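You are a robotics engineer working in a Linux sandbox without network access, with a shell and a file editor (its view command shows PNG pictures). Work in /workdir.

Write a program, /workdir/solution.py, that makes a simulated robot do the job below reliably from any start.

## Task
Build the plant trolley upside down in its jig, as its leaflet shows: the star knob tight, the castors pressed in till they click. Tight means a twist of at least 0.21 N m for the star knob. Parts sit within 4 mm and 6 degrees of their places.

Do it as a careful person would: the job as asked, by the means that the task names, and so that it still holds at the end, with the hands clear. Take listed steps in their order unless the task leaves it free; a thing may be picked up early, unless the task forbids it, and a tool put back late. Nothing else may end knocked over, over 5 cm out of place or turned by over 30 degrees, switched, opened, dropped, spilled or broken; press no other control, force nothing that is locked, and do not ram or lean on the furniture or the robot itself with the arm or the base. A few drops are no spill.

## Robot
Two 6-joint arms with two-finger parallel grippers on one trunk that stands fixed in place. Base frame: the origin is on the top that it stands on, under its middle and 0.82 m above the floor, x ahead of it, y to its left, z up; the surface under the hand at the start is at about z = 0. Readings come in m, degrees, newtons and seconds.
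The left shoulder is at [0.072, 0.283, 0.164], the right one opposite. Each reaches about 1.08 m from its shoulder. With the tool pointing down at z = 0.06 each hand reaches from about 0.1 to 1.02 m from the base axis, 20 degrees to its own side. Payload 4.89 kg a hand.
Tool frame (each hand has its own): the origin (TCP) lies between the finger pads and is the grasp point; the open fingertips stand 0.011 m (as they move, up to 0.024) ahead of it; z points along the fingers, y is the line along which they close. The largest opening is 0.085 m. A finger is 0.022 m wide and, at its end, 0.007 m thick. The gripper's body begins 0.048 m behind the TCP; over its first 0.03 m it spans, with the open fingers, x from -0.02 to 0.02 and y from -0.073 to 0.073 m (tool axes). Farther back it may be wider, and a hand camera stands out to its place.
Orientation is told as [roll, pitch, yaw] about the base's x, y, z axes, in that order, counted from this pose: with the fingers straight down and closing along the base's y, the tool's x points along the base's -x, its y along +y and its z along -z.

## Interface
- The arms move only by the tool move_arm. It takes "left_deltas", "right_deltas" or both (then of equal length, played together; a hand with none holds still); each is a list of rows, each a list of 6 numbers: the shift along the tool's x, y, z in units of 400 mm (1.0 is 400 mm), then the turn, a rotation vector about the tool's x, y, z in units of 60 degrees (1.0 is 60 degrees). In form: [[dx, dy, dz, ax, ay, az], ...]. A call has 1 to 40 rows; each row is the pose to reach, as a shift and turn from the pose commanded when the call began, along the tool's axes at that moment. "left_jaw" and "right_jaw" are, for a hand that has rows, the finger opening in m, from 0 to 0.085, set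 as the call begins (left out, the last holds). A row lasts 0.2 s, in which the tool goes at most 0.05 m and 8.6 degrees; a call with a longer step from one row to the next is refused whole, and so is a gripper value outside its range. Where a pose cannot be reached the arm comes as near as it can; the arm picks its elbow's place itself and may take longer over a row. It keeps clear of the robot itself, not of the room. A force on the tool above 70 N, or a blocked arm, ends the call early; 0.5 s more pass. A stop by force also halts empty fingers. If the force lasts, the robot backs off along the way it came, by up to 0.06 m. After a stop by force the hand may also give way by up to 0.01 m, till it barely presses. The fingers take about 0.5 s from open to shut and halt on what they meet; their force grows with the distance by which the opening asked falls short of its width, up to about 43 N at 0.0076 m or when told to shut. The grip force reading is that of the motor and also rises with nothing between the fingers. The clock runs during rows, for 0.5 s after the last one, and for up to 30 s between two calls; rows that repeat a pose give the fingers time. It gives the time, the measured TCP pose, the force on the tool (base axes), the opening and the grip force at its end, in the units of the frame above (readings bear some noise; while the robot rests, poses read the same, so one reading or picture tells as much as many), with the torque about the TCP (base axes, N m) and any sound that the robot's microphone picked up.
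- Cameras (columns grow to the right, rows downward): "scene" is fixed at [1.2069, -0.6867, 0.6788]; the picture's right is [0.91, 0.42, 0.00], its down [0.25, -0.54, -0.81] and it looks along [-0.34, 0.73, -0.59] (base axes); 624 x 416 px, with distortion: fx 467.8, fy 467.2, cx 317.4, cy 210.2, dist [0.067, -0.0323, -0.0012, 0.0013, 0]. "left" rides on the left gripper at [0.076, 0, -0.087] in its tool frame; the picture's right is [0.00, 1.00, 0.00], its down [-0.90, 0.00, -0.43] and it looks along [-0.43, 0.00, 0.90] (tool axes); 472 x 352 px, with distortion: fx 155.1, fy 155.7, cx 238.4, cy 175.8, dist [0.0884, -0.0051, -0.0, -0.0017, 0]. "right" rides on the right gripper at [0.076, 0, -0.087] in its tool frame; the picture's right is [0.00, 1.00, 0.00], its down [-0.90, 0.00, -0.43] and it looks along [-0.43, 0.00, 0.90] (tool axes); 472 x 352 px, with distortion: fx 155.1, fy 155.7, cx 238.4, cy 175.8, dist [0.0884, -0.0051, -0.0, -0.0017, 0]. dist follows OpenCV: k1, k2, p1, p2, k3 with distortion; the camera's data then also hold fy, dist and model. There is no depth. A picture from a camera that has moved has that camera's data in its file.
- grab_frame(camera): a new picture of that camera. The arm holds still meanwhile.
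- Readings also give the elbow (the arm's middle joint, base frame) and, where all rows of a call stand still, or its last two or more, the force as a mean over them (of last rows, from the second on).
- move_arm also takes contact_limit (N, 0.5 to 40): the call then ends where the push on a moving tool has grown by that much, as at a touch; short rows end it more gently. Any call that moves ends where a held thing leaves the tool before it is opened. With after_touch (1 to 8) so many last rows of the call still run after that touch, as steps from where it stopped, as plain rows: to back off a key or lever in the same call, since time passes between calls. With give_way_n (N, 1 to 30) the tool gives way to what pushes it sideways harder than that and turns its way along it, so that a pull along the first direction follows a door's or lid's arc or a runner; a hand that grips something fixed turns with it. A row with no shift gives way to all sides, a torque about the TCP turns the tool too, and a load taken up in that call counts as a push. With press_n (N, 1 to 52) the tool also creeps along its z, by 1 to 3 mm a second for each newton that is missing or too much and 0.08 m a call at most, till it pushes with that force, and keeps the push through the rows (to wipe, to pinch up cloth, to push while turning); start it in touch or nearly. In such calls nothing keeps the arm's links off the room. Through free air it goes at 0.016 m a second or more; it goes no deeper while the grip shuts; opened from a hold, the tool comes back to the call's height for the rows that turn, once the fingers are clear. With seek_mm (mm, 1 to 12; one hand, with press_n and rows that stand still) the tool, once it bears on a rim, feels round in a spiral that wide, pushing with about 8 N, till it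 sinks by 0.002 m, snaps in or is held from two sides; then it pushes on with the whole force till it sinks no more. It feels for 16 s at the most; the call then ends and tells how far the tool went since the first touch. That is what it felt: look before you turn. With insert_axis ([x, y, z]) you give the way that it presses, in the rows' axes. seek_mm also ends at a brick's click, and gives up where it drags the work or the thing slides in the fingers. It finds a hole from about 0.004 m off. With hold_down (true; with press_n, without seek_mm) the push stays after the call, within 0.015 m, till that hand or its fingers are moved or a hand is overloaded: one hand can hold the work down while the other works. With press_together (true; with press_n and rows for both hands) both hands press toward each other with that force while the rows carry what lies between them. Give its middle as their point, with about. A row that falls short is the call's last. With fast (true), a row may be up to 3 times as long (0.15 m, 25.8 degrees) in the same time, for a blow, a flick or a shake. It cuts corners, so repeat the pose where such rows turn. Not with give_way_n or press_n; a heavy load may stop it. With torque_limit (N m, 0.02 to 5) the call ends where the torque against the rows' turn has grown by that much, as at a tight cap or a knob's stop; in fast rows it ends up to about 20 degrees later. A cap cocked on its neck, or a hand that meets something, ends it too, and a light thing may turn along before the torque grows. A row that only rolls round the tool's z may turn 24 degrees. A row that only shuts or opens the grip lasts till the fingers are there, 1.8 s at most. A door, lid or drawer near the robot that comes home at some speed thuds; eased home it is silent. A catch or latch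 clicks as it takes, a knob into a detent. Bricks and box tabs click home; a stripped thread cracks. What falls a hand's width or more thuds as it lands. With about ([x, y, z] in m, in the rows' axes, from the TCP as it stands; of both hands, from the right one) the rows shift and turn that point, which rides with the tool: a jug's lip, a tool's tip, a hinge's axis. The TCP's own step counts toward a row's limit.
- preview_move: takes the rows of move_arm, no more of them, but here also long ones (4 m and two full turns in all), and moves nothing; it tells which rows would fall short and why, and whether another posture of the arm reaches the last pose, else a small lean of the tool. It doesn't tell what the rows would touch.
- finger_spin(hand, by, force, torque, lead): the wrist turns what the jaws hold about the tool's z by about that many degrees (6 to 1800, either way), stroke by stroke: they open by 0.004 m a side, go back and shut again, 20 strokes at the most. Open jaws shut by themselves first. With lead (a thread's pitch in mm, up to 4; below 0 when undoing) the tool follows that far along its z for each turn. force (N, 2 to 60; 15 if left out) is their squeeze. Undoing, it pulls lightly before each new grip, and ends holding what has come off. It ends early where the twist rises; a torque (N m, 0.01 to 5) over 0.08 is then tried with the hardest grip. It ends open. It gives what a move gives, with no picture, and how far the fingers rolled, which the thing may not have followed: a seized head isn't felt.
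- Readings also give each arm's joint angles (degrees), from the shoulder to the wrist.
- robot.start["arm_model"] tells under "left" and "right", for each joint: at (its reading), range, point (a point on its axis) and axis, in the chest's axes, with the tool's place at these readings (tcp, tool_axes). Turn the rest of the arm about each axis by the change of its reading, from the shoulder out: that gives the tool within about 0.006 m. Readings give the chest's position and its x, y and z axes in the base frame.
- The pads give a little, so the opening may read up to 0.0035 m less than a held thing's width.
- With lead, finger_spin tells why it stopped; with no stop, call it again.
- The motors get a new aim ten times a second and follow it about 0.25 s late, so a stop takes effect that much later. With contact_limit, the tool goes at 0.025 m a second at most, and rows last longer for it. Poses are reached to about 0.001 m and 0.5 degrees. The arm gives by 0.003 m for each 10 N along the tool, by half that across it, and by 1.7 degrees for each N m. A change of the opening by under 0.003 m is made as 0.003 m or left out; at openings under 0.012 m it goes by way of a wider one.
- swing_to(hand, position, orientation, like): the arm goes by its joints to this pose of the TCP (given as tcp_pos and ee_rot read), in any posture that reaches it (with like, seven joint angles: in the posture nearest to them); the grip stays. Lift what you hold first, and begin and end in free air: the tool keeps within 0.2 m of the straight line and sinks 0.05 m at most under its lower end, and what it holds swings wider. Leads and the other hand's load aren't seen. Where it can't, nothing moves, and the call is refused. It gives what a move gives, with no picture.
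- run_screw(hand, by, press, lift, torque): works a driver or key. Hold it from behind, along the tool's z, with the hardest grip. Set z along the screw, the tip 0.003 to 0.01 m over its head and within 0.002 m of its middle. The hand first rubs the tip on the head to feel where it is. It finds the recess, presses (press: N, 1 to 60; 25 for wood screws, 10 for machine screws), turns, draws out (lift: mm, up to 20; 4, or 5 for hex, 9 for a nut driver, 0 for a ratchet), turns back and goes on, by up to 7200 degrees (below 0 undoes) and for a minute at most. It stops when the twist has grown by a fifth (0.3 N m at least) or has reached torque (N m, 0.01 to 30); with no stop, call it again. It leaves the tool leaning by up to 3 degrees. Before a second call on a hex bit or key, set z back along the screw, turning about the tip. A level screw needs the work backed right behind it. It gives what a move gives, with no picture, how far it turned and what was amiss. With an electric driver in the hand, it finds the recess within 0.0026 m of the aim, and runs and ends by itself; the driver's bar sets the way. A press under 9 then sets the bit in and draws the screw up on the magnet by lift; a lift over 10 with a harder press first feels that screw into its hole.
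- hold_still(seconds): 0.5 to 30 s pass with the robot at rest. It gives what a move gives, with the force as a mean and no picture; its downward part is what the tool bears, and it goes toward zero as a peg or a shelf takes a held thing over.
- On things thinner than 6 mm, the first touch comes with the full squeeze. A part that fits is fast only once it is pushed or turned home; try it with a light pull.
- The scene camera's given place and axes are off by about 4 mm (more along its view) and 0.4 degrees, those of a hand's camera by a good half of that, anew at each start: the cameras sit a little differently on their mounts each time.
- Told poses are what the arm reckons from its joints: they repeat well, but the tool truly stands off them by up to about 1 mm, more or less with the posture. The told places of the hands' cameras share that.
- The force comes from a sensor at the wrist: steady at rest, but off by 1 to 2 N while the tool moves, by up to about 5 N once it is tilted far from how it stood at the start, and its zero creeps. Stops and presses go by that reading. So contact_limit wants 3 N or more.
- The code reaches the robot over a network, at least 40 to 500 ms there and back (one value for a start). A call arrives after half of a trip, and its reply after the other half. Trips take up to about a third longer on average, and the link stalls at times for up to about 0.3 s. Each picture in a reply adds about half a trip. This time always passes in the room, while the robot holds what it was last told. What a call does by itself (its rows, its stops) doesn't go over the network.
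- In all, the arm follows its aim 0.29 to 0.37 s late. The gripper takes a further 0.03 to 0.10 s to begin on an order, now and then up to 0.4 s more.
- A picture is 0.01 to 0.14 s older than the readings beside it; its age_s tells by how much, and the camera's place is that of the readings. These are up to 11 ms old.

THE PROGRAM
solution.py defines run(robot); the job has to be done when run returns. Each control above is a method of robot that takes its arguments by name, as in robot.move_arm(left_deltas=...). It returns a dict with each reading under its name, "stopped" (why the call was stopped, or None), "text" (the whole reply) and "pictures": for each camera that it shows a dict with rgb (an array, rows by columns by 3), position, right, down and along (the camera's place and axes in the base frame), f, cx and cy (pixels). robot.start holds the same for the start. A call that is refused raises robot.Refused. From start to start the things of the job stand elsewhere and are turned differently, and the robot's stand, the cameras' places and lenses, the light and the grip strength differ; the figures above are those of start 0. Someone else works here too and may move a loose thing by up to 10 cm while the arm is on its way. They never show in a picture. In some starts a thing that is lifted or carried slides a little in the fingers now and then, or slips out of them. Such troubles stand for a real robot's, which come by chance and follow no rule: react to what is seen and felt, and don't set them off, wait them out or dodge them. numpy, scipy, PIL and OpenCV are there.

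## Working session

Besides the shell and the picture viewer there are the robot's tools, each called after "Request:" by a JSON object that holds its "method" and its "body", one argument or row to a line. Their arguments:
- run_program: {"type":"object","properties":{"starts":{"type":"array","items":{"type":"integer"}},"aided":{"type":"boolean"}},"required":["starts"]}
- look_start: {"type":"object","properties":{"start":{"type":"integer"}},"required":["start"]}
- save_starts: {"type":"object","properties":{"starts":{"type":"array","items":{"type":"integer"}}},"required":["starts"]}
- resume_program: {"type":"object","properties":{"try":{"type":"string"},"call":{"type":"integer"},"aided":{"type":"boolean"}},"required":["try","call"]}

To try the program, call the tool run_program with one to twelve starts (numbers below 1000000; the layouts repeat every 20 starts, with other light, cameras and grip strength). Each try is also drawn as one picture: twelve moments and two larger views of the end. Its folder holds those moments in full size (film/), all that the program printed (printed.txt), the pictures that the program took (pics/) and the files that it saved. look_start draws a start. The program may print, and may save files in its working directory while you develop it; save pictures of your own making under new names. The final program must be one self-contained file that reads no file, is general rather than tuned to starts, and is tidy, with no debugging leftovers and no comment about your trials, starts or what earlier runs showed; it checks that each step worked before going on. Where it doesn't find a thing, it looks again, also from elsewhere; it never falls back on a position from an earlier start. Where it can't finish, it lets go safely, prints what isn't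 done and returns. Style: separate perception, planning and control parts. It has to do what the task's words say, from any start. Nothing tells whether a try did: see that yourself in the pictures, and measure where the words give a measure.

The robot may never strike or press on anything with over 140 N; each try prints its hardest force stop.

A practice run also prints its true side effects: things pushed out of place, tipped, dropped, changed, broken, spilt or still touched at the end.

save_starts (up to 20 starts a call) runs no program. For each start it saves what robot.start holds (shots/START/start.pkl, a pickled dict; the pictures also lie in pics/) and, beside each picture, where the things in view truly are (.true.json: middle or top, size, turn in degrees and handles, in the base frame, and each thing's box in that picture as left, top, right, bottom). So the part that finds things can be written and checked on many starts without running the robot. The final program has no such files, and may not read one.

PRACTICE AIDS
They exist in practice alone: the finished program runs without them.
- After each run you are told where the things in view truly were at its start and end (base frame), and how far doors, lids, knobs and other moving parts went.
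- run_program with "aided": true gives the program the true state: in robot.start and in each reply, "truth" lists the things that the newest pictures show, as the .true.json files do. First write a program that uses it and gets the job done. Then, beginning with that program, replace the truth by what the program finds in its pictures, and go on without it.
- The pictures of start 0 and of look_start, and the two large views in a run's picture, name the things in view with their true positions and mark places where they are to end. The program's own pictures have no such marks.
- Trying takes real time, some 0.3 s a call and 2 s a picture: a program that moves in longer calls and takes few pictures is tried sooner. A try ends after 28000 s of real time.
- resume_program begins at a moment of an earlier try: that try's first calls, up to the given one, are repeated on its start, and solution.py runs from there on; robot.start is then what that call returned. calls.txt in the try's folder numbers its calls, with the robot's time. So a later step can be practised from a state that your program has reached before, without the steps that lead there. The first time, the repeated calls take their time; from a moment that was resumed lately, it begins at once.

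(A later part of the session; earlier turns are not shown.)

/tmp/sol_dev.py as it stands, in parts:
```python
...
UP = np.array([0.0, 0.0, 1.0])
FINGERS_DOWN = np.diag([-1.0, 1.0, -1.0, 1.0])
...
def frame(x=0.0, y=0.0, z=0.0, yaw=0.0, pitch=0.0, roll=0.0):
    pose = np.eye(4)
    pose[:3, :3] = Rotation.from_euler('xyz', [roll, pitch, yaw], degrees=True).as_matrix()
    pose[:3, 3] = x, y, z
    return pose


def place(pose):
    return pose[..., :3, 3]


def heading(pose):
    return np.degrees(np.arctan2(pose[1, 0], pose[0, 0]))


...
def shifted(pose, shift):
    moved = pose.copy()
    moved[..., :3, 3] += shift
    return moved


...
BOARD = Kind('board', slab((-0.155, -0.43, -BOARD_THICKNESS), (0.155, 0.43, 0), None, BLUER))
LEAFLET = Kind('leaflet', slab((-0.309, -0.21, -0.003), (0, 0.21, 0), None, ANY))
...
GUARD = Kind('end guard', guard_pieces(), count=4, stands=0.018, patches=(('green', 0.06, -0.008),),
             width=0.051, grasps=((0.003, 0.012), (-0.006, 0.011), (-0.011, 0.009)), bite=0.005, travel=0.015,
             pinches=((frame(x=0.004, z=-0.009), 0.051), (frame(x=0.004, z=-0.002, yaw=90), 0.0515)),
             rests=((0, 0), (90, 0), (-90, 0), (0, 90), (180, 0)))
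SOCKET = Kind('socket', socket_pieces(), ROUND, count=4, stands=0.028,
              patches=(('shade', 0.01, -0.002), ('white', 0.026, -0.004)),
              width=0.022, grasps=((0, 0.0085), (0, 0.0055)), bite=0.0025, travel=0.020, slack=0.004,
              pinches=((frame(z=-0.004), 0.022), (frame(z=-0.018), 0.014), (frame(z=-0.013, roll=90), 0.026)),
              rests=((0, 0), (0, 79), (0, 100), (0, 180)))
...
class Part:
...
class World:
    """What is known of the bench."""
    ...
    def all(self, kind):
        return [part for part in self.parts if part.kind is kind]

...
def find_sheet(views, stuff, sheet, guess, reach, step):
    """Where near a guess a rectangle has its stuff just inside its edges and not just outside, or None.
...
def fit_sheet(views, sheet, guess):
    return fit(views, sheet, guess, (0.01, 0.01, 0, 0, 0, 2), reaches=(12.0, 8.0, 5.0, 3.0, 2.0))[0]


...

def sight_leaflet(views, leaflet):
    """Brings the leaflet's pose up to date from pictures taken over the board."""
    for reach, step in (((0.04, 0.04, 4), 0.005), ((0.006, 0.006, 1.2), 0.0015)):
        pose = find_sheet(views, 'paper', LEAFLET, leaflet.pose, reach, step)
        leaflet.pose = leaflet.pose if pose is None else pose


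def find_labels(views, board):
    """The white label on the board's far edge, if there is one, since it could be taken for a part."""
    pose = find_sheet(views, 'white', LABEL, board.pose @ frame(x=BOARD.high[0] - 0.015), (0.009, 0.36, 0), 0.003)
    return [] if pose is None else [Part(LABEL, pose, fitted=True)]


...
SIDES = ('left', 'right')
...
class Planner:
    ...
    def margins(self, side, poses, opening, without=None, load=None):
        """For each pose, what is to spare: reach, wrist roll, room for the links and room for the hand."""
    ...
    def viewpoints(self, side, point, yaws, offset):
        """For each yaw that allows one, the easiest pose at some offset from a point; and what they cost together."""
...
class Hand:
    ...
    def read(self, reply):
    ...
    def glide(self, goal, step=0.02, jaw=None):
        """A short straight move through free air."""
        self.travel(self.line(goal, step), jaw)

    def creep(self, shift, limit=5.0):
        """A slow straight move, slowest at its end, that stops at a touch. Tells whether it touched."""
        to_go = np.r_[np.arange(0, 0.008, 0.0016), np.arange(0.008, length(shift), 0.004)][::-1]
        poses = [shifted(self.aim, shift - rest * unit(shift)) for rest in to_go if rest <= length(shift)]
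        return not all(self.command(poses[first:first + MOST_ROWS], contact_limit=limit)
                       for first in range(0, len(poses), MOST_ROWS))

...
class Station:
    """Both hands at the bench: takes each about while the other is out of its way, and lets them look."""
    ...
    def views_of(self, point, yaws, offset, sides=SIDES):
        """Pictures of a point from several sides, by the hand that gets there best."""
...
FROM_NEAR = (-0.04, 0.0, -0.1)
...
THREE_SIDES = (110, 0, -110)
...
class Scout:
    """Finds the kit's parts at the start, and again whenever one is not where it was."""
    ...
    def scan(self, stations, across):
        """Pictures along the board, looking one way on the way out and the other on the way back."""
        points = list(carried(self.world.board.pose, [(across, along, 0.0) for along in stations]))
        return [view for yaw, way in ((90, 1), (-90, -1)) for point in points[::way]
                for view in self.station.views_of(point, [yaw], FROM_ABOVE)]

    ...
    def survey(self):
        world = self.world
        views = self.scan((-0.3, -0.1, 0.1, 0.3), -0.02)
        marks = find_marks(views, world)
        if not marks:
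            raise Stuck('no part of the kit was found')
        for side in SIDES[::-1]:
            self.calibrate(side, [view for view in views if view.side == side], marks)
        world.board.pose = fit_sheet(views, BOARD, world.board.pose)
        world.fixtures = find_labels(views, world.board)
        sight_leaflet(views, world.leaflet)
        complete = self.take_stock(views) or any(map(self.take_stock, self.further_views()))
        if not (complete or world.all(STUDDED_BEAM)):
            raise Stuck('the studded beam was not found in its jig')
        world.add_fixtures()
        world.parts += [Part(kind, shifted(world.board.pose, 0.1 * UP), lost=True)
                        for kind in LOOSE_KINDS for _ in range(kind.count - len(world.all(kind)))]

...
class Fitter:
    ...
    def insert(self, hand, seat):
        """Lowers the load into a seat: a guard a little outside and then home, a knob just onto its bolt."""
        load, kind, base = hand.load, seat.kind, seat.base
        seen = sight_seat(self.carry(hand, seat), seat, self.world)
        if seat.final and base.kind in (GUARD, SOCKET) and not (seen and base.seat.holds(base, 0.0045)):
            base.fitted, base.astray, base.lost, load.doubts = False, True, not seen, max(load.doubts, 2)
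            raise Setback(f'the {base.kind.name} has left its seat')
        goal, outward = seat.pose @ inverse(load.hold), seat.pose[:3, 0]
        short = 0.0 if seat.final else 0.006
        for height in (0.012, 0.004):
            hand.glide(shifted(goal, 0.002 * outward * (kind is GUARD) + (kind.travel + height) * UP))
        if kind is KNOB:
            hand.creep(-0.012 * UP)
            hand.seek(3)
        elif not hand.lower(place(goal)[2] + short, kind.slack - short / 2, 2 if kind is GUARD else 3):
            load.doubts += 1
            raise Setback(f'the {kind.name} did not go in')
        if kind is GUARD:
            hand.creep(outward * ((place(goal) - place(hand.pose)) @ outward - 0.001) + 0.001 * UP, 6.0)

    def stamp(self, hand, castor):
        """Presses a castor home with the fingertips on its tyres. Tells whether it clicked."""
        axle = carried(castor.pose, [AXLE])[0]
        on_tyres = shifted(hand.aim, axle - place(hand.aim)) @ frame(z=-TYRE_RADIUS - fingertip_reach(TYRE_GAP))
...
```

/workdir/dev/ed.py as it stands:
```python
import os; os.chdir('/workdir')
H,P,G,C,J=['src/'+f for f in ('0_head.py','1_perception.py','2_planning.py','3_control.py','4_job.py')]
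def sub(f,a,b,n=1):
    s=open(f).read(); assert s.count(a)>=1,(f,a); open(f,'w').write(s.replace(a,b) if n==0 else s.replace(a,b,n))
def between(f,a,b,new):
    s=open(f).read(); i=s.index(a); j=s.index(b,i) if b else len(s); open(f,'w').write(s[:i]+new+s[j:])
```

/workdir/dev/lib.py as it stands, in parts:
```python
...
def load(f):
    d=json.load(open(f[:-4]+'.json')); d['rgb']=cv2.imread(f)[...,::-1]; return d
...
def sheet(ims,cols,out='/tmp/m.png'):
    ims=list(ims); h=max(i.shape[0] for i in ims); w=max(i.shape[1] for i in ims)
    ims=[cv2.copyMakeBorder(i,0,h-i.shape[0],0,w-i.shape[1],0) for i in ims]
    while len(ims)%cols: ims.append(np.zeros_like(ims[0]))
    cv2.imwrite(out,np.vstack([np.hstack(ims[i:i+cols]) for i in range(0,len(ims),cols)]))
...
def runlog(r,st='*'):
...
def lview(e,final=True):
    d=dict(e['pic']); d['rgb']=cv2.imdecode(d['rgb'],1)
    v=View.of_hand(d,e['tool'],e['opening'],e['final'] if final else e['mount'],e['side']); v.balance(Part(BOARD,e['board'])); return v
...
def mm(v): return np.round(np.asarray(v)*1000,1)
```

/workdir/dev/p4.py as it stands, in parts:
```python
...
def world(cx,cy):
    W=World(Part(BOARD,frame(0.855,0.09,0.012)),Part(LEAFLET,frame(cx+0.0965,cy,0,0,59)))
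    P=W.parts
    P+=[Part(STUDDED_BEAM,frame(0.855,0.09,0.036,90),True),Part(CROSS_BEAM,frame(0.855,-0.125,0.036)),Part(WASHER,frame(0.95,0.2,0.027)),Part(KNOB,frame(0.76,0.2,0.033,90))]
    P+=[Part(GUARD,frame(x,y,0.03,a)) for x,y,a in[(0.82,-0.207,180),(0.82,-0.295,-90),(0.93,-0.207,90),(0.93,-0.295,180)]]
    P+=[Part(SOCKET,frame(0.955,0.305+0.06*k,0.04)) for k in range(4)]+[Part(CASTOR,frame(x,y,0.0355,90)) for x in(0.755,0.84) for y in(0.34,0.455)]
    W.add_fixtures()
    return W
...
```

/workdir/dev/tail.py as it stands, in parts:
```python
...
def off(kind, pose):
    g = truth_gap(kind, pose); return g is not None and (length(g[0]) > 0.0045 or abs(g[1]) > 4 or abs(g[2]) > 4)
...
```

```bash
cd /workdir/dev && cat > e7.py <<'E'
from ed import *
between(P,"def sight_leaflet(","def find_labels(",'''def sight_sheet(views, stuff, sheet):
    """Brings the pose of the board or the leaflet up to date from the hands' pictures, which place it better."""
    for reach, step in (((0.05, 0.05, 4), 0.005), ((0.006, 0.006, 1.2), 0.0015)):
        pose = find_sheet(views, stuff, sheet.kind, sheet.pose, reach, step)
        sheet.pose = sheet.pose if pose is None else pose


''')
sub(J,"""        world.board.pose = fit_sheet(views, BOARD, world.board.pose)
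        world.fixtures = find_labels(views, world.board)
        sight_leaflet(views, world.leaflet)
""","""        sight_sheet(views, 'cool', world.board)
        sight_sheet(views, 'paper', world.leaflet)
        world.fixtures = find_labels(views, world.board)
""")
sub(J,"""        if kind is GUARD:
            hand.creep(outward * ((place(goal) - place(hand.pose)) @ outward - 0.001) + 0.001 * UP, 6.0)
""","""        if kind is GUARD:
            hand.glide(shifted(hand.aim, 0.001 * UP))
            hand.creep(outward * ((place(goal) - place(hand.pose)) @ outward - 0.001), 6.0)
        elif kind is SOCKET:        # it has drawn its guard into line with the beam's hole
            base.pose = shifted(base.pose, (place(hand.pose) - place(goal)) * (1, 1, 0))
""")
E
python3 e7.py; cat > u6.py <<'E'
from lib import *
import time
RUNS=eval(open('/workdir/dev/runs.txt').read())[int(sys.argv[1])::2]
rng=np.random.default_rng(1)
for r,st in RUNS:
    L=runlog(r,st); E=L[:8]; V=[lview(e) for e in E]; out=[]
    for k in range(3):
        a=rng.uniform(0,7); d=0.038*(k>0)
        B=Part(BOARD,E[0]['board'] if k==0 else frame(0.855+d*np.cos(a),0.09+d*np.sin(a),0.012,rng.uniform(-2,2))); t0=time.process_time()
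        sight_sheet(V,'cool',B); dt=time.process_time()-t0
        lab=find_labels(V,B)
        out.append('%s %.1f lab %s'%(mm(place(B.pose)[:2]-(0.855,0.09)),heading(B.pose),[mm(place(l.pose)[:2]).round() for l in lab]))
    print(r,st,' | '.join(out),'%.1fs'%dt,flush=True)
E
(python3 u6.py 0 > /tmp/a.txt & sleep 3; python3 u6.py 1 > /tmp/b.txt; wait); cat /tmp/a.txt /tmp/b.txt
```

```text
14 100 [-4.8 -2.3] 0.0 lab [array([993.,  61.])] | [ 4.9 -1.3] 0.3 lab [array([994.,  59.])] | [ 5.1 -1.7] 0.2 lab [array([994.,  62.])] 0.4s
14 102 [-4.4 -2.2] 0.1 lab [array([994.,  61.])] | [-4.5  2.1] -0.1 lab [array([994.,  59.])] | [-5.4 -1.1] -0.2 lab [array([996.,  61.])] 0.3s
15 104 [ 5.5 -2.5] 0.1 lab [array([994.,  61.])] | [ 4.2 -2.2] 0.0 lab [array([993.,  61.])] | [ 5.4 -2.8] -0.1 lab [array([994.,  60.])] 0.3s
17 106 [4.3 1.7] 0.1 lab [array([993.,  59.])] | [4.  2.1] 0.0 lab [array([993.,  59.])] | [5.1 2.6] 0.0 lab [array([994.,  60.])] 0.3s
18 108 [-4.8  2.5] -0.0 lab [array([993.,  59.])] | [-4.5  1.6] -0.1 lab [array([994.,  58.])] | [-4.8  2.4] -0.2 lab [array([993.,  59.])] 0.4s
18 110 [4.1 1.7] -0.1 lab [array([993.,  62.])] | [4.2 1.6] 0.1 lab [array([993.,  62.])] | [ 4.4 -2.2] 0.2 lab [array([993.,  61.])] 0.3s
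19 112 [-5.3 -2.9] -0.0 lab [array([993.,  60.])] | [-5.3  2.1] 0.1 lab [array([993.,  59.])] | [-4.3  1.5] -0.1 lab [array([994.,  61.])] 0.3s
19 114 [-4.9  2.2] -0.0 lab [array([993.,  59.])] | [-5.   1.9] 0.1 lab [array([993.,  59.])] | [-4.4  2.2] -0.1 lab [array([994.,  59.])] 0.4s
20 117 [ 3.8 -2.4] 0.1 lab [array([993.,  58.])] | [ 4.1 -1.8] 0.1 lab [array([993.,  58.])] | [ 3.6 -1.7] 0.1 lab [array([993.,  58.])] 0.3s
20 119 [ 4.4 -3.7] 0.2 lab [array([993.,  60.])] | [ 5.5 -4. ] 0.0 lab [array([994.,  59.])] | [ 4.4 -3.8] -0.0 lab [array([993.,  59.])] 0.4s
21 121 [ 5.1 -2.6] 0.1 lab [array([994.,  61.])] | [ 5.2 -3. ] 0.1 lab [array([994.,  60.])] | [-4.6 -3.5] 0.1 lab [array([993.,  60.])] 0.3s
21 123 [ 4.7 -2.3] -0.1 lab [array([994.,  60.])] | [ 5.8 -3.1] -0.2 lab [array([995.,  60.])] | [ 5.6 -2.6] -0.1 lab [array([995.,  60.])] 0.5s
21 125 [ 6.3 -3.8] 0.1 lab [array([995.,  59.])] | [ 6.  -3.1] -0.1 lab [array([995.,  60.])] | [ 5.2 -4. ] -0.1 lab [array([994.,  59.])] 0.3s
22 127 [4.8 1.5] 0.0 lab [array([994.,  62.])] | [3.9 0.9] 0.3 lab [array([993.,  59.])] | [4.8 2.1] 0.2 lab [array([994.,  59.])] 0.4s
22 129 [-4.1  2.2] -0.1 lab [array([994.,  59.])] | [-5.  -1.8] 0.2 lab [array([993.,  62.])] | [-3.9  1.9] 0.1 lab [array([994.,  59.])] 0.5s
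22 131 [4.8 3.6] 0.3 lab [array([994.,  61.])] | [4.6 3.5] 0.1 lab [array([994.,  61.])] | [4.4 3.4] 0.2 lab [array([993.,  61.])] 0.4s
23 133 [ 5.  -2.5] 0.2 lab [array([994.,  61.])] | [ 4.4 -1.9] 0.1 lab [array([993.,  61.])] | [ 4.9 -1.7] 0.0 lab [array([994.,  61.])] 0.5s
23 135 [ 4.4 -3.7] -0.0 lab [array([993.,  59.])] | [ 4.8 -3.4] -0.0 lab [array([994.,  60.])] | [ 4.9 -2.8] -0.0 lab [array([994.,  57.])] 0.4s
23 137 [ 5.7 -3.8] 0.2 lab [array([995.,  60.])] | [ 6.5 -3.9] -0.0 lab [array([996.,  62.])] | [ 6.  -3.5] 0.0 lab [array([995.,  60.])] 0.5s
14 101 [-5.1 -2.6] -0.0 lab [array([993.,  60.])] | [ 4.9 -2.8] 0.2 lab [array([994.,  61.])] | [-3.9 -0.2] -0.1 lab [array([994.,  60.])] 0.4s
14 103 [5.1 0.3] 0.2 lab [array([994.,  61.])] | [5.  0.6] 0.3 lab [array([994.,  62.])] | [4.1 0.4] 0.4 lab [array([993.,  61.])] 0.4s
17 105 [5.8 2.7] 0.2 lab [array([995.,  60.])] | [5.7 2.3] 0.0 lab [array([995.,  59.])] | [5.4 3.2] -0.1 lab [array([994.,  60.])] 0.4s
18 107 [4.9 2. ] 0.0 lab [array([994.,  59.])] | [5.5 2.1] 0.0 lab [array([994.,  59.])] | [5.1 2.1] 0.0 lab [array([994.,  59.])] 0.4s
18 109 [5.1 0.7] 0.0 lab [array([994.,  61.])] | [5.  0.1] 0.2 lab [array([994.,  61.])] | [4.7 0.9] 0.1 lab [array([994.,  61.])] 0.4s
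19 111 [ 5.6 -2.7] 0.1 lab [array([995.,  61.])] | [ 4.7 -2.9] 0.1 lab [array([994.,  60.])] | [ 4.4 -2.7] 0.2 lab [array([993.,  61.])] 0.3s
19 113 [4.8 2.4] -0.1 lab [array([994.,  59.])] | [ 4.7 -2.4] 0.2 lab [array([994.,  61.])] | [ 5.2 -3. ] 0.2 lab [array([994.,  60.])] 0.3s
19 116 [4.4 1.8] 0.2 lab [array([993.,  59.])] | [4.5 1.9] 0.1 lab [array([994.,  59.])] | [5.1 2.2] -0.1 lab [array([994.,  59.])] 0.4s
20 118 [-4.9 -3.4] 0.1 lab [array([996.,  60.])] | [-3.9 -3.8] 0.1 lab [array([994.,  59.])] | [-4.4 -3.7] 0.1 lab [array([997.,  60.])] 0.3s
20 120 [ 5.4 -2. ] -0.1 lab [array([994.,  58.])] | [ 5.5 -3. ] 0.0 lab [array([994.,  60.])] | [ 5.9 -2.3] -0.0 lab [array([995.,  58.])] 0.5s
21 122 [ 4.4 -2. ] -0.1 lab [array([993.,  61.])] | [ 5.2 -3. ] -0.2 lab [array([994.,  59.])] | [ 4.9 -2. ] 0.1 lab [array([994.,  61.])] 0.4s
21 124 [ 4.8 -2.2] 0.1 lab [array([994.,  58.])] | [ 4.3 -2.6] 0.1 lab [array([993.,  61.])] | [ 4.1 -0.6] -0.1 lab [array([993.,  59.])] 0.4s
21 126 [-5.1 -4.4] 0.1 lab [array([993.,  59.])] | [-5.  -4.6] -0.0 lab [array([993.,  58.])] | [-4.3 -4.5] 0.0 lab [array([994.,  59.])] 0.5s
22 128 [ 2.2 -2. ] 0.3 lab [array([994.,  59.])] | [ 1.9 -2.1] 0.2 lab [array([994.,  61.])] | [ 1.8 -2.9] 0.2 lab [array([994.,  60.])] 0.4s
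22 130 [-3.9 -2.7] -0.1 lab [array([994.,  60.])] | [-5.  -2.3] -0.1 lab [array([993.,  60.])] | [-3.9 -3.1] 0.1 lab [array([994.,  60.])] 0.5s
22 132 [-4.4 -2.3] 0.1 lab [array([994.,  61.])] | [-4.4 -3. ] 0.1 lab [array([994.,  60.])] | [-4.6 -1.6] -0.1 lab [array([993.,  61.])] 0.4s
23 134 [5.5 2.8] -0.2 lab [array([994.,  59.])] | [4.4 2.6] 0.1 lab [array([993.,  60.])] | [4.9 2.8] 0.0 lab [array([994.,  60.])] 0.5s
23 136 [ 3.6 -2.7] -0.0 lab [array([993.,  60.])] | [ 4.8 -3.4] 0.1 lab [array([994.,  60.])] | [ 4.9 -2.8] -0.0 lab [array([994.,  60.])] 0.4s
23 138 [-4.3 -2.2] 0.0 lab [array([994.,  61.])] | [-4.5 -1.9] -0.0 lab [array([994.,  61.])] | [-3.5 -2. ] 0.0 lab [array([994.,  61.])] 0.4s
```

```bash
cd /workdir/dev && cat > e8.py <<'E'
from ed import *
between(P,"def sight_sheet(","def find_labels(",'''def sight_board(views, board):
    """Brings the board's pose up to date from the hands' pictures; the scene camera may be some cm off."""
    pose = find_sheet(views, 'cool', BOARD, board.pose, (0.05, 0.05, 4), 0.005)
    board.pose = fit_sheet(views, BOARD, board.pose if pose is None else pose)


def sight_leaflet(views, leaflet):
    """The same for the leaflet."""
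    for reach, step in (((0.05, 0.05, 4), 0.005), ((0.006, 0.006, 1.2), 0.0015)):
        pose = find_sheet(views, 'paper', LEAFLET, leaflet.pose, reach, step)
        leaflet.pose = leaflet.pose if pose is None else pose


''')
sub(J,"""        sight_sheet(views, 'cool', world.board)
        sight_sheet(views, 'paper', world.leaflet)
""","""        sight_board(views, world.board)
        sight_leaflet(views, world.leaflet)
""")
E
python3 e8.py; cat > u6.py <<'E'
from lib import *
import time
RUNS=eval(open('/workdir/dev/runs.txt').read())[int(sys.argv[1])::2]
rng=np.random.default_rng(1)
for r,st in RUNS:
    L=runlog(r,st); E=L[:8]; V=[lview(e) for e in E]; out=[]
    lf=[]
    for k in range(3):
        a=rng.uniform(0,7); d=0.038*(k>0)
        B=Part(BOARD,E[0]['board'] if k==0 else frame(0.855+d*np.cos(a),0.09+d*np.sin(a),0.012,rng.uniform(-2,2)))
        sight_board(V,B)
        lab=find_labels(V,B)
        out.append('%s %.1f %s'%(mm(place(B.pose)[:2]-(0.855,0.09)),heading(B.pose),[mm(place(l.pose)[:2]).round().tolist() for l in lab]))
        F=Part(LEAFLET,E[0]['leaflet'] if k==0 else shifted(lf[0],(d*np.cos(a),d*np.sin(a),0))); sight_leaflet(V,F); lf.append(F.pose)
    print(r,st,' | '.join(out),'leaf',mm(place(lf[0])-place(E[0]['leaflet']))[:2],[mm(place(p)-place(lf[0]))[:2].tolist() for p in lf[1:]],flush=True)
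E
(python3 u6.py 0 > /tmp/a.txt & sleep 3; python3 u6.py 1 > /tmp/b.txt; wait); cat /tmp/a.txt /tmp/b.txt
```

```text
14 100 [-0.2  0.4] 0.2 [[995.0, 61.0]] | [-0.2  0.4] 0.2 [[995.0, 61.0]] | [-0.2  0.4] 0.2 [[995.0, 61.0]] leaf [1.5 8.5] [[0.4, 0.2], [0.6, 1.3]]
14 102 [ 0.  -0.2] -0.0 [[995.0, 60.0]] | [ 0.  -0.2] -0.0 [[995.0, 60.0]] | [ 0.  -0.2] -0.0 [[995.0, 60.0]] leaf [-3.5 -2. ] [[0.0, 0.1], [-0.4, 0.4]]
15 104 [-0.1  0.2] 0.0 [[995.0, 60.0]] | [-0.1  0.2] 0.0 [[995.0, 60.0]] | [-0.1  0.2] 0.0 [[995.0, 60.0]] leaf [-8.   5.5] [[-0.8, 1.3], [-0.6, 0.7]]
17 106 [-0.1 -0.5] 0.0 [[995.0, 60.0]] | [-0.1 -0.5] 0.0 [[995.0, 60.0]] | [-0.1 -0.5] 0.0 [[995.0, 60.0]] leaf [-25.   -1.5] [[-0.5, 0.6], [0.6, 0.6]]
18 108 [-0.4 -0.6] -0.0 [[995.0, 59.0]] | [-0.4 -0.6] -0.0 [[995.0, 59.0]] | [-0.4 -0.6] -0.0 [[995.0, 59.0]] leaf [-15.  -7.] [[0.5, 0.1], [0.2, -0.6]]
18 110 [-0.1 -0.3] 0.0 [[995.0, 60.0]] | [-0.1 -0.3] 0.0 [[995.0, 60.0]] | [-0.1 -0.3] 0.0 [[995.0, 60.0]] leaf [-21.5  -7. ] [[-0.3, 0.1], [-0.1, -0.7]]
19 112 [-0.2 -0.6] -0.0 [[995.0, 59.0]] | [-0.2 -0.6] -0.0 [[995.0, 59.0]] | [-0.2 -0.6] -0.0 [[995.0, 59.0]] leaf [10.   3.5] [[-0.3, 0.6], [0.2, 0.0]]
19 114 [-0.3 -0.9] -0.0 [[995.0, 59.0]] | [-0.3 -0.9] -0.0 [[995.0, 59.0]] | [-0.3 -0.9] -0.0 [[995.0, 59.0]] leaf [18.5  3.5] [[0.0, 0.4], [-0.9, 0.2]]
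20 117 [ 0.1 -0.9] -0.0 [[995.0, 59.0]] | [ 0.1 -0.9] -0.0 [[995.0, 59.0]] | [ 0.1 -0.9] -0.0 [[995.0, 59.0]] leaf [1.5 6.5] [[1.1, -0.3], [0.6, 0.3]]
20 119 [-0.1 -0.5] 0.1 [[995.0, 60.0]] | [-0.1 -0.5] 0.1 [[995.0, 60.0]] | [-0.1 -0.5] 0.1 [[995.0, 60.0]] leaf [-5.   8.5] [[0.5, -1.0], [9.4, -0.8]]
21 121 [-0.2 -0.4] 0.0 [[995.0, 60.0]] | [-0.2 -0.4] 0.0 [[995.0, 60.0]] | [-0.2 -0.4] 0.0 [[995.0, 60.0]] leaf [-3.5  3.5] [[0.7, -0.0], [-0.1, 0.0]]
21 123 [-0.2  0.1] -0.0 [[995.0, 60.0]] | [-0.2  0.1] -0.0 [[995.0, 60.0]] | [-0.2  0.1] -0.0 [[995.0, 60.0]] leaf [ 1.5 17. ] [[-0.2, 0.9], [-0.4, 0.9]]
21 125 [ 0.4 -0.4] 0.1 [[995.0, 60.0]] | [ 0.4 -0.4] 0.1 [[995.0, 60.0]] | [ 0.4 -0.4] 0.1 [[995.0, 60.0]] leaf [0. 5.] [[-0.0, 0.4], [0.7, 0.5]]
22 127 [-0.1 -0.6] 0.0 [[995.0, 59.0]] | [-0.1 -0.6] 0.0 [[995.0, 59.0]] | [-0.1 -0.6] 0.0 [[995.0, 60.0]] leaf [-23.5  -5. ] [[-0.6, -0.1], [0.3, 0.6]]
22 129 [-0.2  0.1] 0.1 [[995.0, 60.0]] | [-0.2  0.1] 0.1 [[995.0, 60.0]] | [-0.2  0.1] 0.1 [[995.0, 60.0]] leaf [6.5 3.5] [[-0.5, -0.3], [-0.9, 0.4]]
22 131 [-0.9  0.2] 0.1 [[994.0, 60.0]] | [-0.9  0.1] 0.1 [[994.0, 60.0]] | [-0.9  0.2] 0.1 [[994.0, 60.0]] leaf [-6.5 -5. ] [[0.1, 0.0], [-0.1, 0.4]]
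23 133 [-0.7  0.6] 0.1 [[994.0, 61.0]] | [-0.7  0.6] 0.1 [[994.0, 61.0]] | [-0.7  0.6] 0.1 [[994.0, 61.0]] leaf [13.  11.5] [[-0.6, 0.6], [-1.6, -0.7]]
23 135 [-0.4 -0.2] 0.0 [[995.0, 60.0]] | [-0.4 -0.2] -0.0 [[995.0, 60.0]] | [-0.4 -0.2] -0.0 [[995.0, 60.0]] leaf [-3.5  6.5] [[-0.2, 0.1], [-0.1, 0.2]]
23 137 [0.1 0. ] 0.1 [[995.0, 60.0]] | [0.1 0. ] 0.1 [[995.0, 60.0]] | [0.1 0. ] 0.1 [[995.0, 60.0]] leaf [-1.5 10. ] [[0.5, 1.1], [-0.5, 0.0]]
14 101 [-0.2  0. ] 0.1 [[995.0, 60.0]] | [-0.2  0. ] 0.1 [[995.0, 60.0]] | [-0.2  0. ] 0.1 [[995.0, 60.0]] leaf [-8.   3.5] [[0.4, 0.2], [0.6, 0.3]]
14 103 [-0.3 -1.4] 0.1 [[995.0, 59.0]] | [-0.3 -1.4] 0.1 [[995.0, 59.0]] | [-0.3 -1.4] 0.1 [[995.0, 59.0]] leaf [ 0. -0.] [[0.0, 0.1], [-0.4, 0.4]]
17 105 [-0.3  0.4] 0.0 [[995.0, 60.0]] | [-0.3  0.4] 0.0 [[995.0, 60.0]] | [-0.3  0.4] 0.0 [[995.0, 60.0]] leaf [-10.    6.5] [[0.7, 0.8], [0.9, 0.2]]
18 107 [-0.4 -0.2] 0.0 [[995.0, 60.0]] | [-0.4 -0.2] 0.0 [[995.0, 60.0]] | [-0.3 -0.2] 0.0 [[995.0, 60.0]] leaf [5.  3.5] [[1.0, 0.6], [0.6, 1.1]]
18 109 [ 0.2 -1.1] 0.1 [[995.0, 59.0]] | [ 0.3 -1.1] 0.1 [[995.0, 59.0]] | [ 0.2 -1.1] 0.1 [[995.0, 59.0]] leaf [-18.5 -18. ] [[0.5, 0.1], [0.2, -0.6]]
19 111 [-0.2 -0.3] -0.0 [[995.0, 60.0]] | [-0.2 -0.3] -0.0 [[995.0, 60.0]] | [-0.2 -0.3] -0.0 [[995.0, 60.0]] leaf [-6.5 10. ] [[-0.3, 0.1], [-0.1, 0.8]]
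19 113 [-0. -0.] 0.0 [[995.0, 60.0]] | [-0. -0.] 0.0 [[995.0, 60.0]] | [-0. -0.] 0.0 [[995.0, 60.0]] leaf [-1.5  5. ] [[1.2, -0.4], [0.2, 0.0]]
19 116 [-0.4 -0.5] 0.0 [[995.0, 60.0]] | [-0.4 -0.5] 0.0 [[995.0, 60.0]] | [-0.4 -0.5] 0.0 [[995.0, 60.0]] leaf [ 5. -5.] [[0.0, 0.4], [0.6, 0.7]]
20 118 [ 0.6 -0.4] -0.0 [[996.0, 60.0]] | [ 0.6 -0.3] -0.0 [[996.0, 60.0]] | [ 0.6 -0.4] -0.0 [[996.0, 60.0]] leaf [25.  36.5] [[1.1, -0.3], [0.6, 0.3]]
20 120 [0.  0.5] 0.0 [[995.0, 58.0]] | [0.  0.5] 0.0 [[995.0, 58.0]] | [0.  0.5] 0.0 [[995.0, 58.0]] leaf [11.5 13.5] [[0.5, -1.0], [0.9, -0.8]]
21 122 [-0.   0.3] -0.1 [[995.0, 60.0]] | [-0.   0.3] -0.1 [[995.0, 60.0]] | [-0.   0.3] -0.1 [[995.0, 60.0]] leaf [-16.5   5. ] [[-0.8, -1.5], [-0.1, -0.5]]
21 124 [-0.1 -0.6] 0.0 [[995.0, 60.0]] | [-0.1 -0.6] 0.0 [[995.0, 60.0]] | [-0.1 -0.6] 0.1 [[995.0, 60.0]] leaf [-1.5 10. ] [[-0.2, -1.1], [-0.4, -0.6]]
21 126 [-0.4 -0.7] 0.0 [[995.0, 59.0]] | [-0.4 -0.7] 0.0 [[995.0, 59.0]] | [-0.4 -0.7] 0.0 [[995.0, 59.0]] leaf [10. 10.] [[-0.5, 1.9], [0.7, 0.5]]
22 128 [-1.   0.2] 0.1 [[994.0, 60.0]] | [-1.   0.2] 0.1 [[994.0, 60.0]] | [-1.   0.2] 0.1 [[994.0, 60.0]] leaf [-13.5   3.5] [[-0.6, -0.1], [0.3, 0.6]]
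22 130 [-0.5  0.2] -0.0 [[994.0, 60.0]] | [-0.5  0.2] -0.0 [[994.0, 60.0]] | [-0.5  0.2] -0.0 [[994.0, 60.0]] leaf [-10.   16.5] [[-0.5, -0.3], [-0.9, 0.4]]
22 132 [-0.4  0.2] 0.0 [[995.0, 60.0]] | [-0.4  0.2] 0.0 [[995.0, 60.0]] | [-0.4  0.2] 0.0 [[995.0, 60.0]] leaf [-21.5   3.5] [[0.1, 0.5], [-0.1, 0.4]]
23 134 [ 0.1 -0.2] -0.1 [[995.0, 60.0]] | [ 0.1 -0.2] -0.1 [[995.0, 60.0]] | [ 0.1 -0.2] -0.1 [[995.0, 60.0]] leaf [-8.5  3.5] [[0.9, 0.6], [-0.1, 0.8]]
23 136 [-0.4  1.3] 0.0 [[995.0, 61.0]] | [-0.4  1.3] 0.0 [[995.0, 61.0]] | [-0.4  1.3] 0.0 [[995.0, 61.0]] leaf [-5. 12.] [[-0.2, 0.1], [0.4, 0.2]]
23 138 [-0.3  0.4] -0.0 [[995.0, 60.0]] | [-0.3  0.4] -0.0 [[995.0, 60.0]] | [-0.3  0.4] -0.0 [[995.0, 60.0]] leaf [25.   5.5] [[0.5, 1.1], [-0.0, 0.0]]
```

```bash
cd /workdir/dev && cat > u7.py <<'E'
from p4 import *
import warnings; warnings.simplefilter('ignore')
st=pickle.load(open('/workdir/shots/0/start.pkl','rb'))
class FakeHand:
    def __init__(s,side):
        s.side=side; s.load=None; s.opening=0.085
        roll,pitch,yaw=st[side+'_ee_rot']; s.aim=s.pose=frame(*st[side+'_tcp_pos'],yaw,pitch,roll)@FINGERS_DOWN
    def travel(s,poses,jaw=None):
        m=TRUE.margins(s.side,poses,0.085); ROOM.append((m[2].min(),m[3].min())); s.aim=s.pose=poses[-1]
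for cx,cy in [(0.593,0.137),(0.593,0.046),(0.593,0.09)]:
  for dx,dy in [(0,0),(-0.03,0),(-0.03,0.03),(-0.03,-0.03),(0.03,0)]:
    T=world(cx,cy); TRUE=Planner(st,T)
    W=World(Part(BOARD,shifted(T.board.pose,(dx,dy,0))),Part(LEAFLET,shifted(T.leaflet.pose,(dx,dy,0))))
    hands={s:FakeHand(s) for s in SIDES}; stn=Station(hands,Planner(st,W)); stn.look=lambda h:None
    sc=Scout(stn); ROOM=[]; sc.scan((-0.3,-0.1,0.1,0.3),-0.02); a=np.min(ROOM,axis=0); ROOM=[]
    marks=[place(p.pose) for p in T.all(SOCKET)+T.all(GUARD)]+[np.array(p) for p in [(0.74,-0.125,0.036),(0.97,-0.125,0.036),(0.855,-0.025,0.036),(0.855,0.205,0.036)]]
    out=[]
    for side in SIDES[::-1]:
        pts=sorted(marks,key=lambda p:stn.planner.viewpoints(side,p,THREE_SIDES,FROM_NEAR)[1])
        for p in pts[:1]:
            ROOM=[]; stn.views_of(p,THREE_SIDES,FROM_NEAR,[side]); out.append((mm(p[:2]).tolist(),mm(np.min(ROOM,axis=0)).tolist()))
    print(cx,cy,dx,dy,'scan',mm(a),out,flush=True)
E
python3 u7.py
```

```text
0.593 0.137 0 0 scan [114.5  58.1] [([740.0, -125.0], [115.8, 54.4]), ([855.0, 205.0], [74.4, 56.9])]
0.593 0.137 -0.03 0 scan [116.2  56.5] [([740.0, -125.0], [115.8, 54.4]), ([855.0, 205.0], [74.4, 56.9])]
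0.593 0.137 -0.03 0.03 scan [126.5  54.8] [([740.0, -125.0], [115.8, 54.4]), ([855.0, 205.0], [74.4, 55.1])]
0.593 0.137 -0.03 -0.03 scan [100.5  58.1] [([740.0, -125.0], [115.8, 54.4]), ([855.0, 205.0], [74.4, 57.6])]
0.593 0.137 0.03 0 scan [103.1  59.7] [([820.0, -295.0], [188.0, 83.9]), ([855.0, 205.0], [74.4, 57.3])]
0.593 0.046 0 0 scan [114.7  27.7] [([820.0, -295.0], [186.9, 83.9]), ([855.0, 205.0], [116.5, 56.9])]
0.593 0.046 -0.03 0 scan [116.2  25.6] [([740.0, -125.0], [109.3, 50.2]), ([855.0, 205.0], [114.0, 52.3])]
0.593 0.046 -0.03 0.03 scan [124.3  25.6] [([740.0, -125.0], [109.3, 50.2]), ([855.0, 205.0], [113.8, 52.3])]
0.593 0.046 -0.03 -0.03 scan [100.5  25.6] [([740.0, -125.0], [109.3, 50.2]), ([855.0, 205.0], [114.3, 52.3])]
0.593 0.046 0.03 0 scan [111.9  29.9] [([820.0, -295.0], [186.9, 83.9]), ([855.0, 205.0], [116.5, 57.3])]
0.593 0.09 0 0 scan [114.5  29.3] [([740.0, -125.0], [110.0, 50.2]), ([855.0, 205.0], [90.6, 56.9])]
0.593 0.09 -0.03 0 scan [116.2  27.3] [([740.0, -125.0], [110.0, 50.2]), ([855.0, 205.0], [90.6, 56.9])]
0.593 0.09 -0.03 0.03 scan [126.5  26.5] [([740.0, -125.0], [110.0, 50.2]), ([855.0, 205.0], [90.6, 55.1])]
0.593 0.09 -0.03 -0.03 scan [100.5  28.3] [([740.0, -125.0], [110.0, 50.2]), ([855.0, 205.0], [90.6, 57.6])]
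0.593 0.09 0.03 0 scan [108.4  31.4] [([820.0, -295.0], [188.0, 83.9]), ([855.0, 205.0], [90.6, 57.3])]
```

Request:
{"method": "save_starts", "body": {
  "starts": [500,501,502,503,504,505,506,507,508,509,510,511,512,513,514,515,516,517,518,519]
}}

```text
shots/500: start.pkl, pics/000_scene.true.json, pics/000_right.true.json, pics/000_left.true.json
shots/501: start.pkl, pics/000_scene.true.json, pics/000_right.true.json, pics/000_left.true.json
shots/502: start.pkl, pics/000_scene.true.json, pics/000_right.true.json, pics/000_left.true.json
shots/503: start.pkl, pics/000_scene.true.json, pics/000_right.true.json, pics/000_left.true.json
shots/504: start.pkl, pics/000_scene.true.json, pics/000_right.true.json, pics/000_left.true.json
shots/505: start.pkl, pics/000_scene.true.json, pics/000_right.true.json, pics/000_left.true.json
shots/506: start.pkl, pics/000_scene.true.json, pics/000_right.true.json, pics/000_left.true.json
shots/507: start.pkl, pics/000_scene.true.json, pics/000_right.true.json, pics/000_left.true.json
shots/508: start.pkl, pics/000_scene.true.json, pics/000_right.true.json, pics/000_left.true.json
shots/509: start.pkl, pics/000_scene.true.json, pics/000_right.true.json, pics/000_left.true.json
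shots/510: start.pkl, pics/000_scene.true.json, pics/000_right.true.json, pics/000_left.true.json
shots/511: start.pkl, pics/000_scene.true.json, pics/000_right.true.json, pics/000_left.true.json
shots/512: start.pkl, pics/000_scene.true.json, pics/000_right.true.json, pics/000_left.true.json
shots/513: start.pkl, pics/000_scene.true.json, pics/000_right.true.json, pics/000_left.true.json
shots/514: start.pkl, pics/000_scene.true.json, pics/000_right.true.json, pics/000_left.true.json
shots/515: start.pkl, pics/000_scene.true.json, pics/000_right.true.json, pics/000_left.true.json
shots/516: start.pkl, pics/000_scene.true.json, pics/000_right.true.json, pics/000_left.true.json
shots/517: start.pkl, pics/000_scene.true.json, pics/000_right.true.json, pics/000_left.true.json
shots/518: start.pkl, pics/000_scene.true.json, pics/000_right.true.json, pics/000_left.true.json
shots/519: start.pkl, pics/000_scene.true.json, pics/000_right.true.json, pics/000_left.true.json
```

Request:
{"method": "save_starts", "body": {
  "starts": [520,521,522,523,524,525,526,527,528,529,530,531,532,533,534,535,536,537,538,539]
}}

```text
start 520: the simulator could not run this start; take another
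shots/521: start.pkl, pics/000_scene.true.json, pics/000_right.true.json, pics/000_left.true.json
shots/522: start.pkl, pics/000_scene.true.json, pics/000_right.true.json, pics/000_left.true.json
shots/523: start.pkl, pics/000_scene.true.json, pics/000_right.true.json, pics/000_left.true.json
shots/524: start.pkl, pics/000_scene.true.json, pics/000_right.true.json, pics/000_left.true.json
shots/525: start.pkl, pics/000_scene.true.json, pics/000_right.true.json, pics/000_left.true.json
shots/526: start.pkl, pics/000_scene.true.json, pics/000_right.true.json, pics/000_left.true.json
shots/527: start.pkl, pics/000_scene.true.json, pics/000_right.true.json, pics/000_left.true.json
shots/528: start.pkl, pics/000_scene.true.json, pics/000_right.true.json, pics/000_left.true.json
shots/529: start.pkl, pics/000_scene.true.json, pics/000_right.true.json, pics/000_left.true.json
shots/530: start.pkl, pics/000_scene.true.json, pics/000_right.true.json, pics/000_left.true.json
shots/531: start.pkl, pics/000_scene.true.json, pics/000_right.true.json, pics/000_left.true.json
shots/532: start.pkl, pics/000_scene.true.json, pics/000_right.true.json, pics/000_left.true.json
shots/533: start.pkl, pics/000_scene.true.json, pics/000_right.true.json, pics/000_left.true.json
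shots/534: start.pkl, pics/000_scene.true.json, pics/000_right.true.json, pics/000_left.true.json
shots/535: start.pkl, pics/000_scene.true.json, pics/000_right.true.json, pics/000_left.true.json
shots/536: start.pkl, pics/000_scene.true.json, pics/000_right.true.json, pics/000_left.true.json
shots/537: start.pkl, pics/000_scene.true.json, pics/000_right.true.json, pics/000_left.true.json
shots/538: start.pkl, pics/000_scene.true.json, pics/000_right.true.json, pics/000_left.true.json
shots/539: start.pkl, pics/000_scene.true.json, pics/000_right.true.json, pics/000_left.true.json
```

Request:
{"method": "save_starts", "body": {
  "starts": [540,541,542,543,544,545,546,547,548,549,550,551,552,553,554,555,556,557,558,559]
}}

```text
shots/540: start.pkl, pics/000_scene.true.json, pics/000_right.true.json, pics/000_left.true.json
shots/541: start.pkl, pics/000_scene.true.json, pics/000_right.true.json, pics/000_left.true.json
shots/542: start.pkl, pics/000_scene.true.json, pics/000_right.true.json, pics/000_left.true.json
shots/543: start.pkl, pics/000_scene.true.json, pics/000_right.true.json, pics/000_left.true.json
shots/544: start.pkl, pics/000_scene.true.json, pics/000_right.true.json, pics/000_left.true.json
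shots/545: start.pkl, pics/000_scene.true.json, pics/000_right.true.json, pics/000_left.true.json
shots/546: start.pkl, pics/000_scene.true.json, pics/000_right.true.json, pics/000_left.true.json
shots/547: start.pkl, pics/000_scene.true.json, pics/000_right.true.json, pics/000_left.true.json
shots/548: start.pkl, pics/000_scene.true.json, pics/000_right.true.json, pics/000_left.true.json
shots/549: start.pkl, pics/000_scene.true.json, pics/000_right.true.json, pics/000_left.true.json
shots/550: start.pkl, pics/000_scene.true.json, pics/000_right.true.json, pics/000_left.true.json
shots/551: start.pkl, pics/000_scene.true.json, pics/000_right.true.json, pics/000_left.true.json
shots/552: start.pkl, pics/000_scene.true.json, pics/000_right.true.json, pics/000_left.true.json
shots/553: start.pkl, pics/000_scene.true.json, pics/000_right.true.json, pics/000_left.true.json
shots/554: start.pkl, pics/000_scene.true.json, pics/000_right.true.json, pics/000_left.true.json
shots/555: start.pkl, pics/000_scene.true.json, pics/000_right.true.json, pics/000_left.true.json
shots/556: start.pkl, pics/000_scene.true.json, pics/000_right.true.json, pics/000_left.true.json
shots/557: start.pkl, pics/000_scene.true.json, pics/000_right.true.json, pics/000_left.true.json
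shots/558: start.pkl, pics/000_scene.true.json, pics/000_right.true.json, pics/000_left.true.json
start 559: the simulator could not run this start; take another
```

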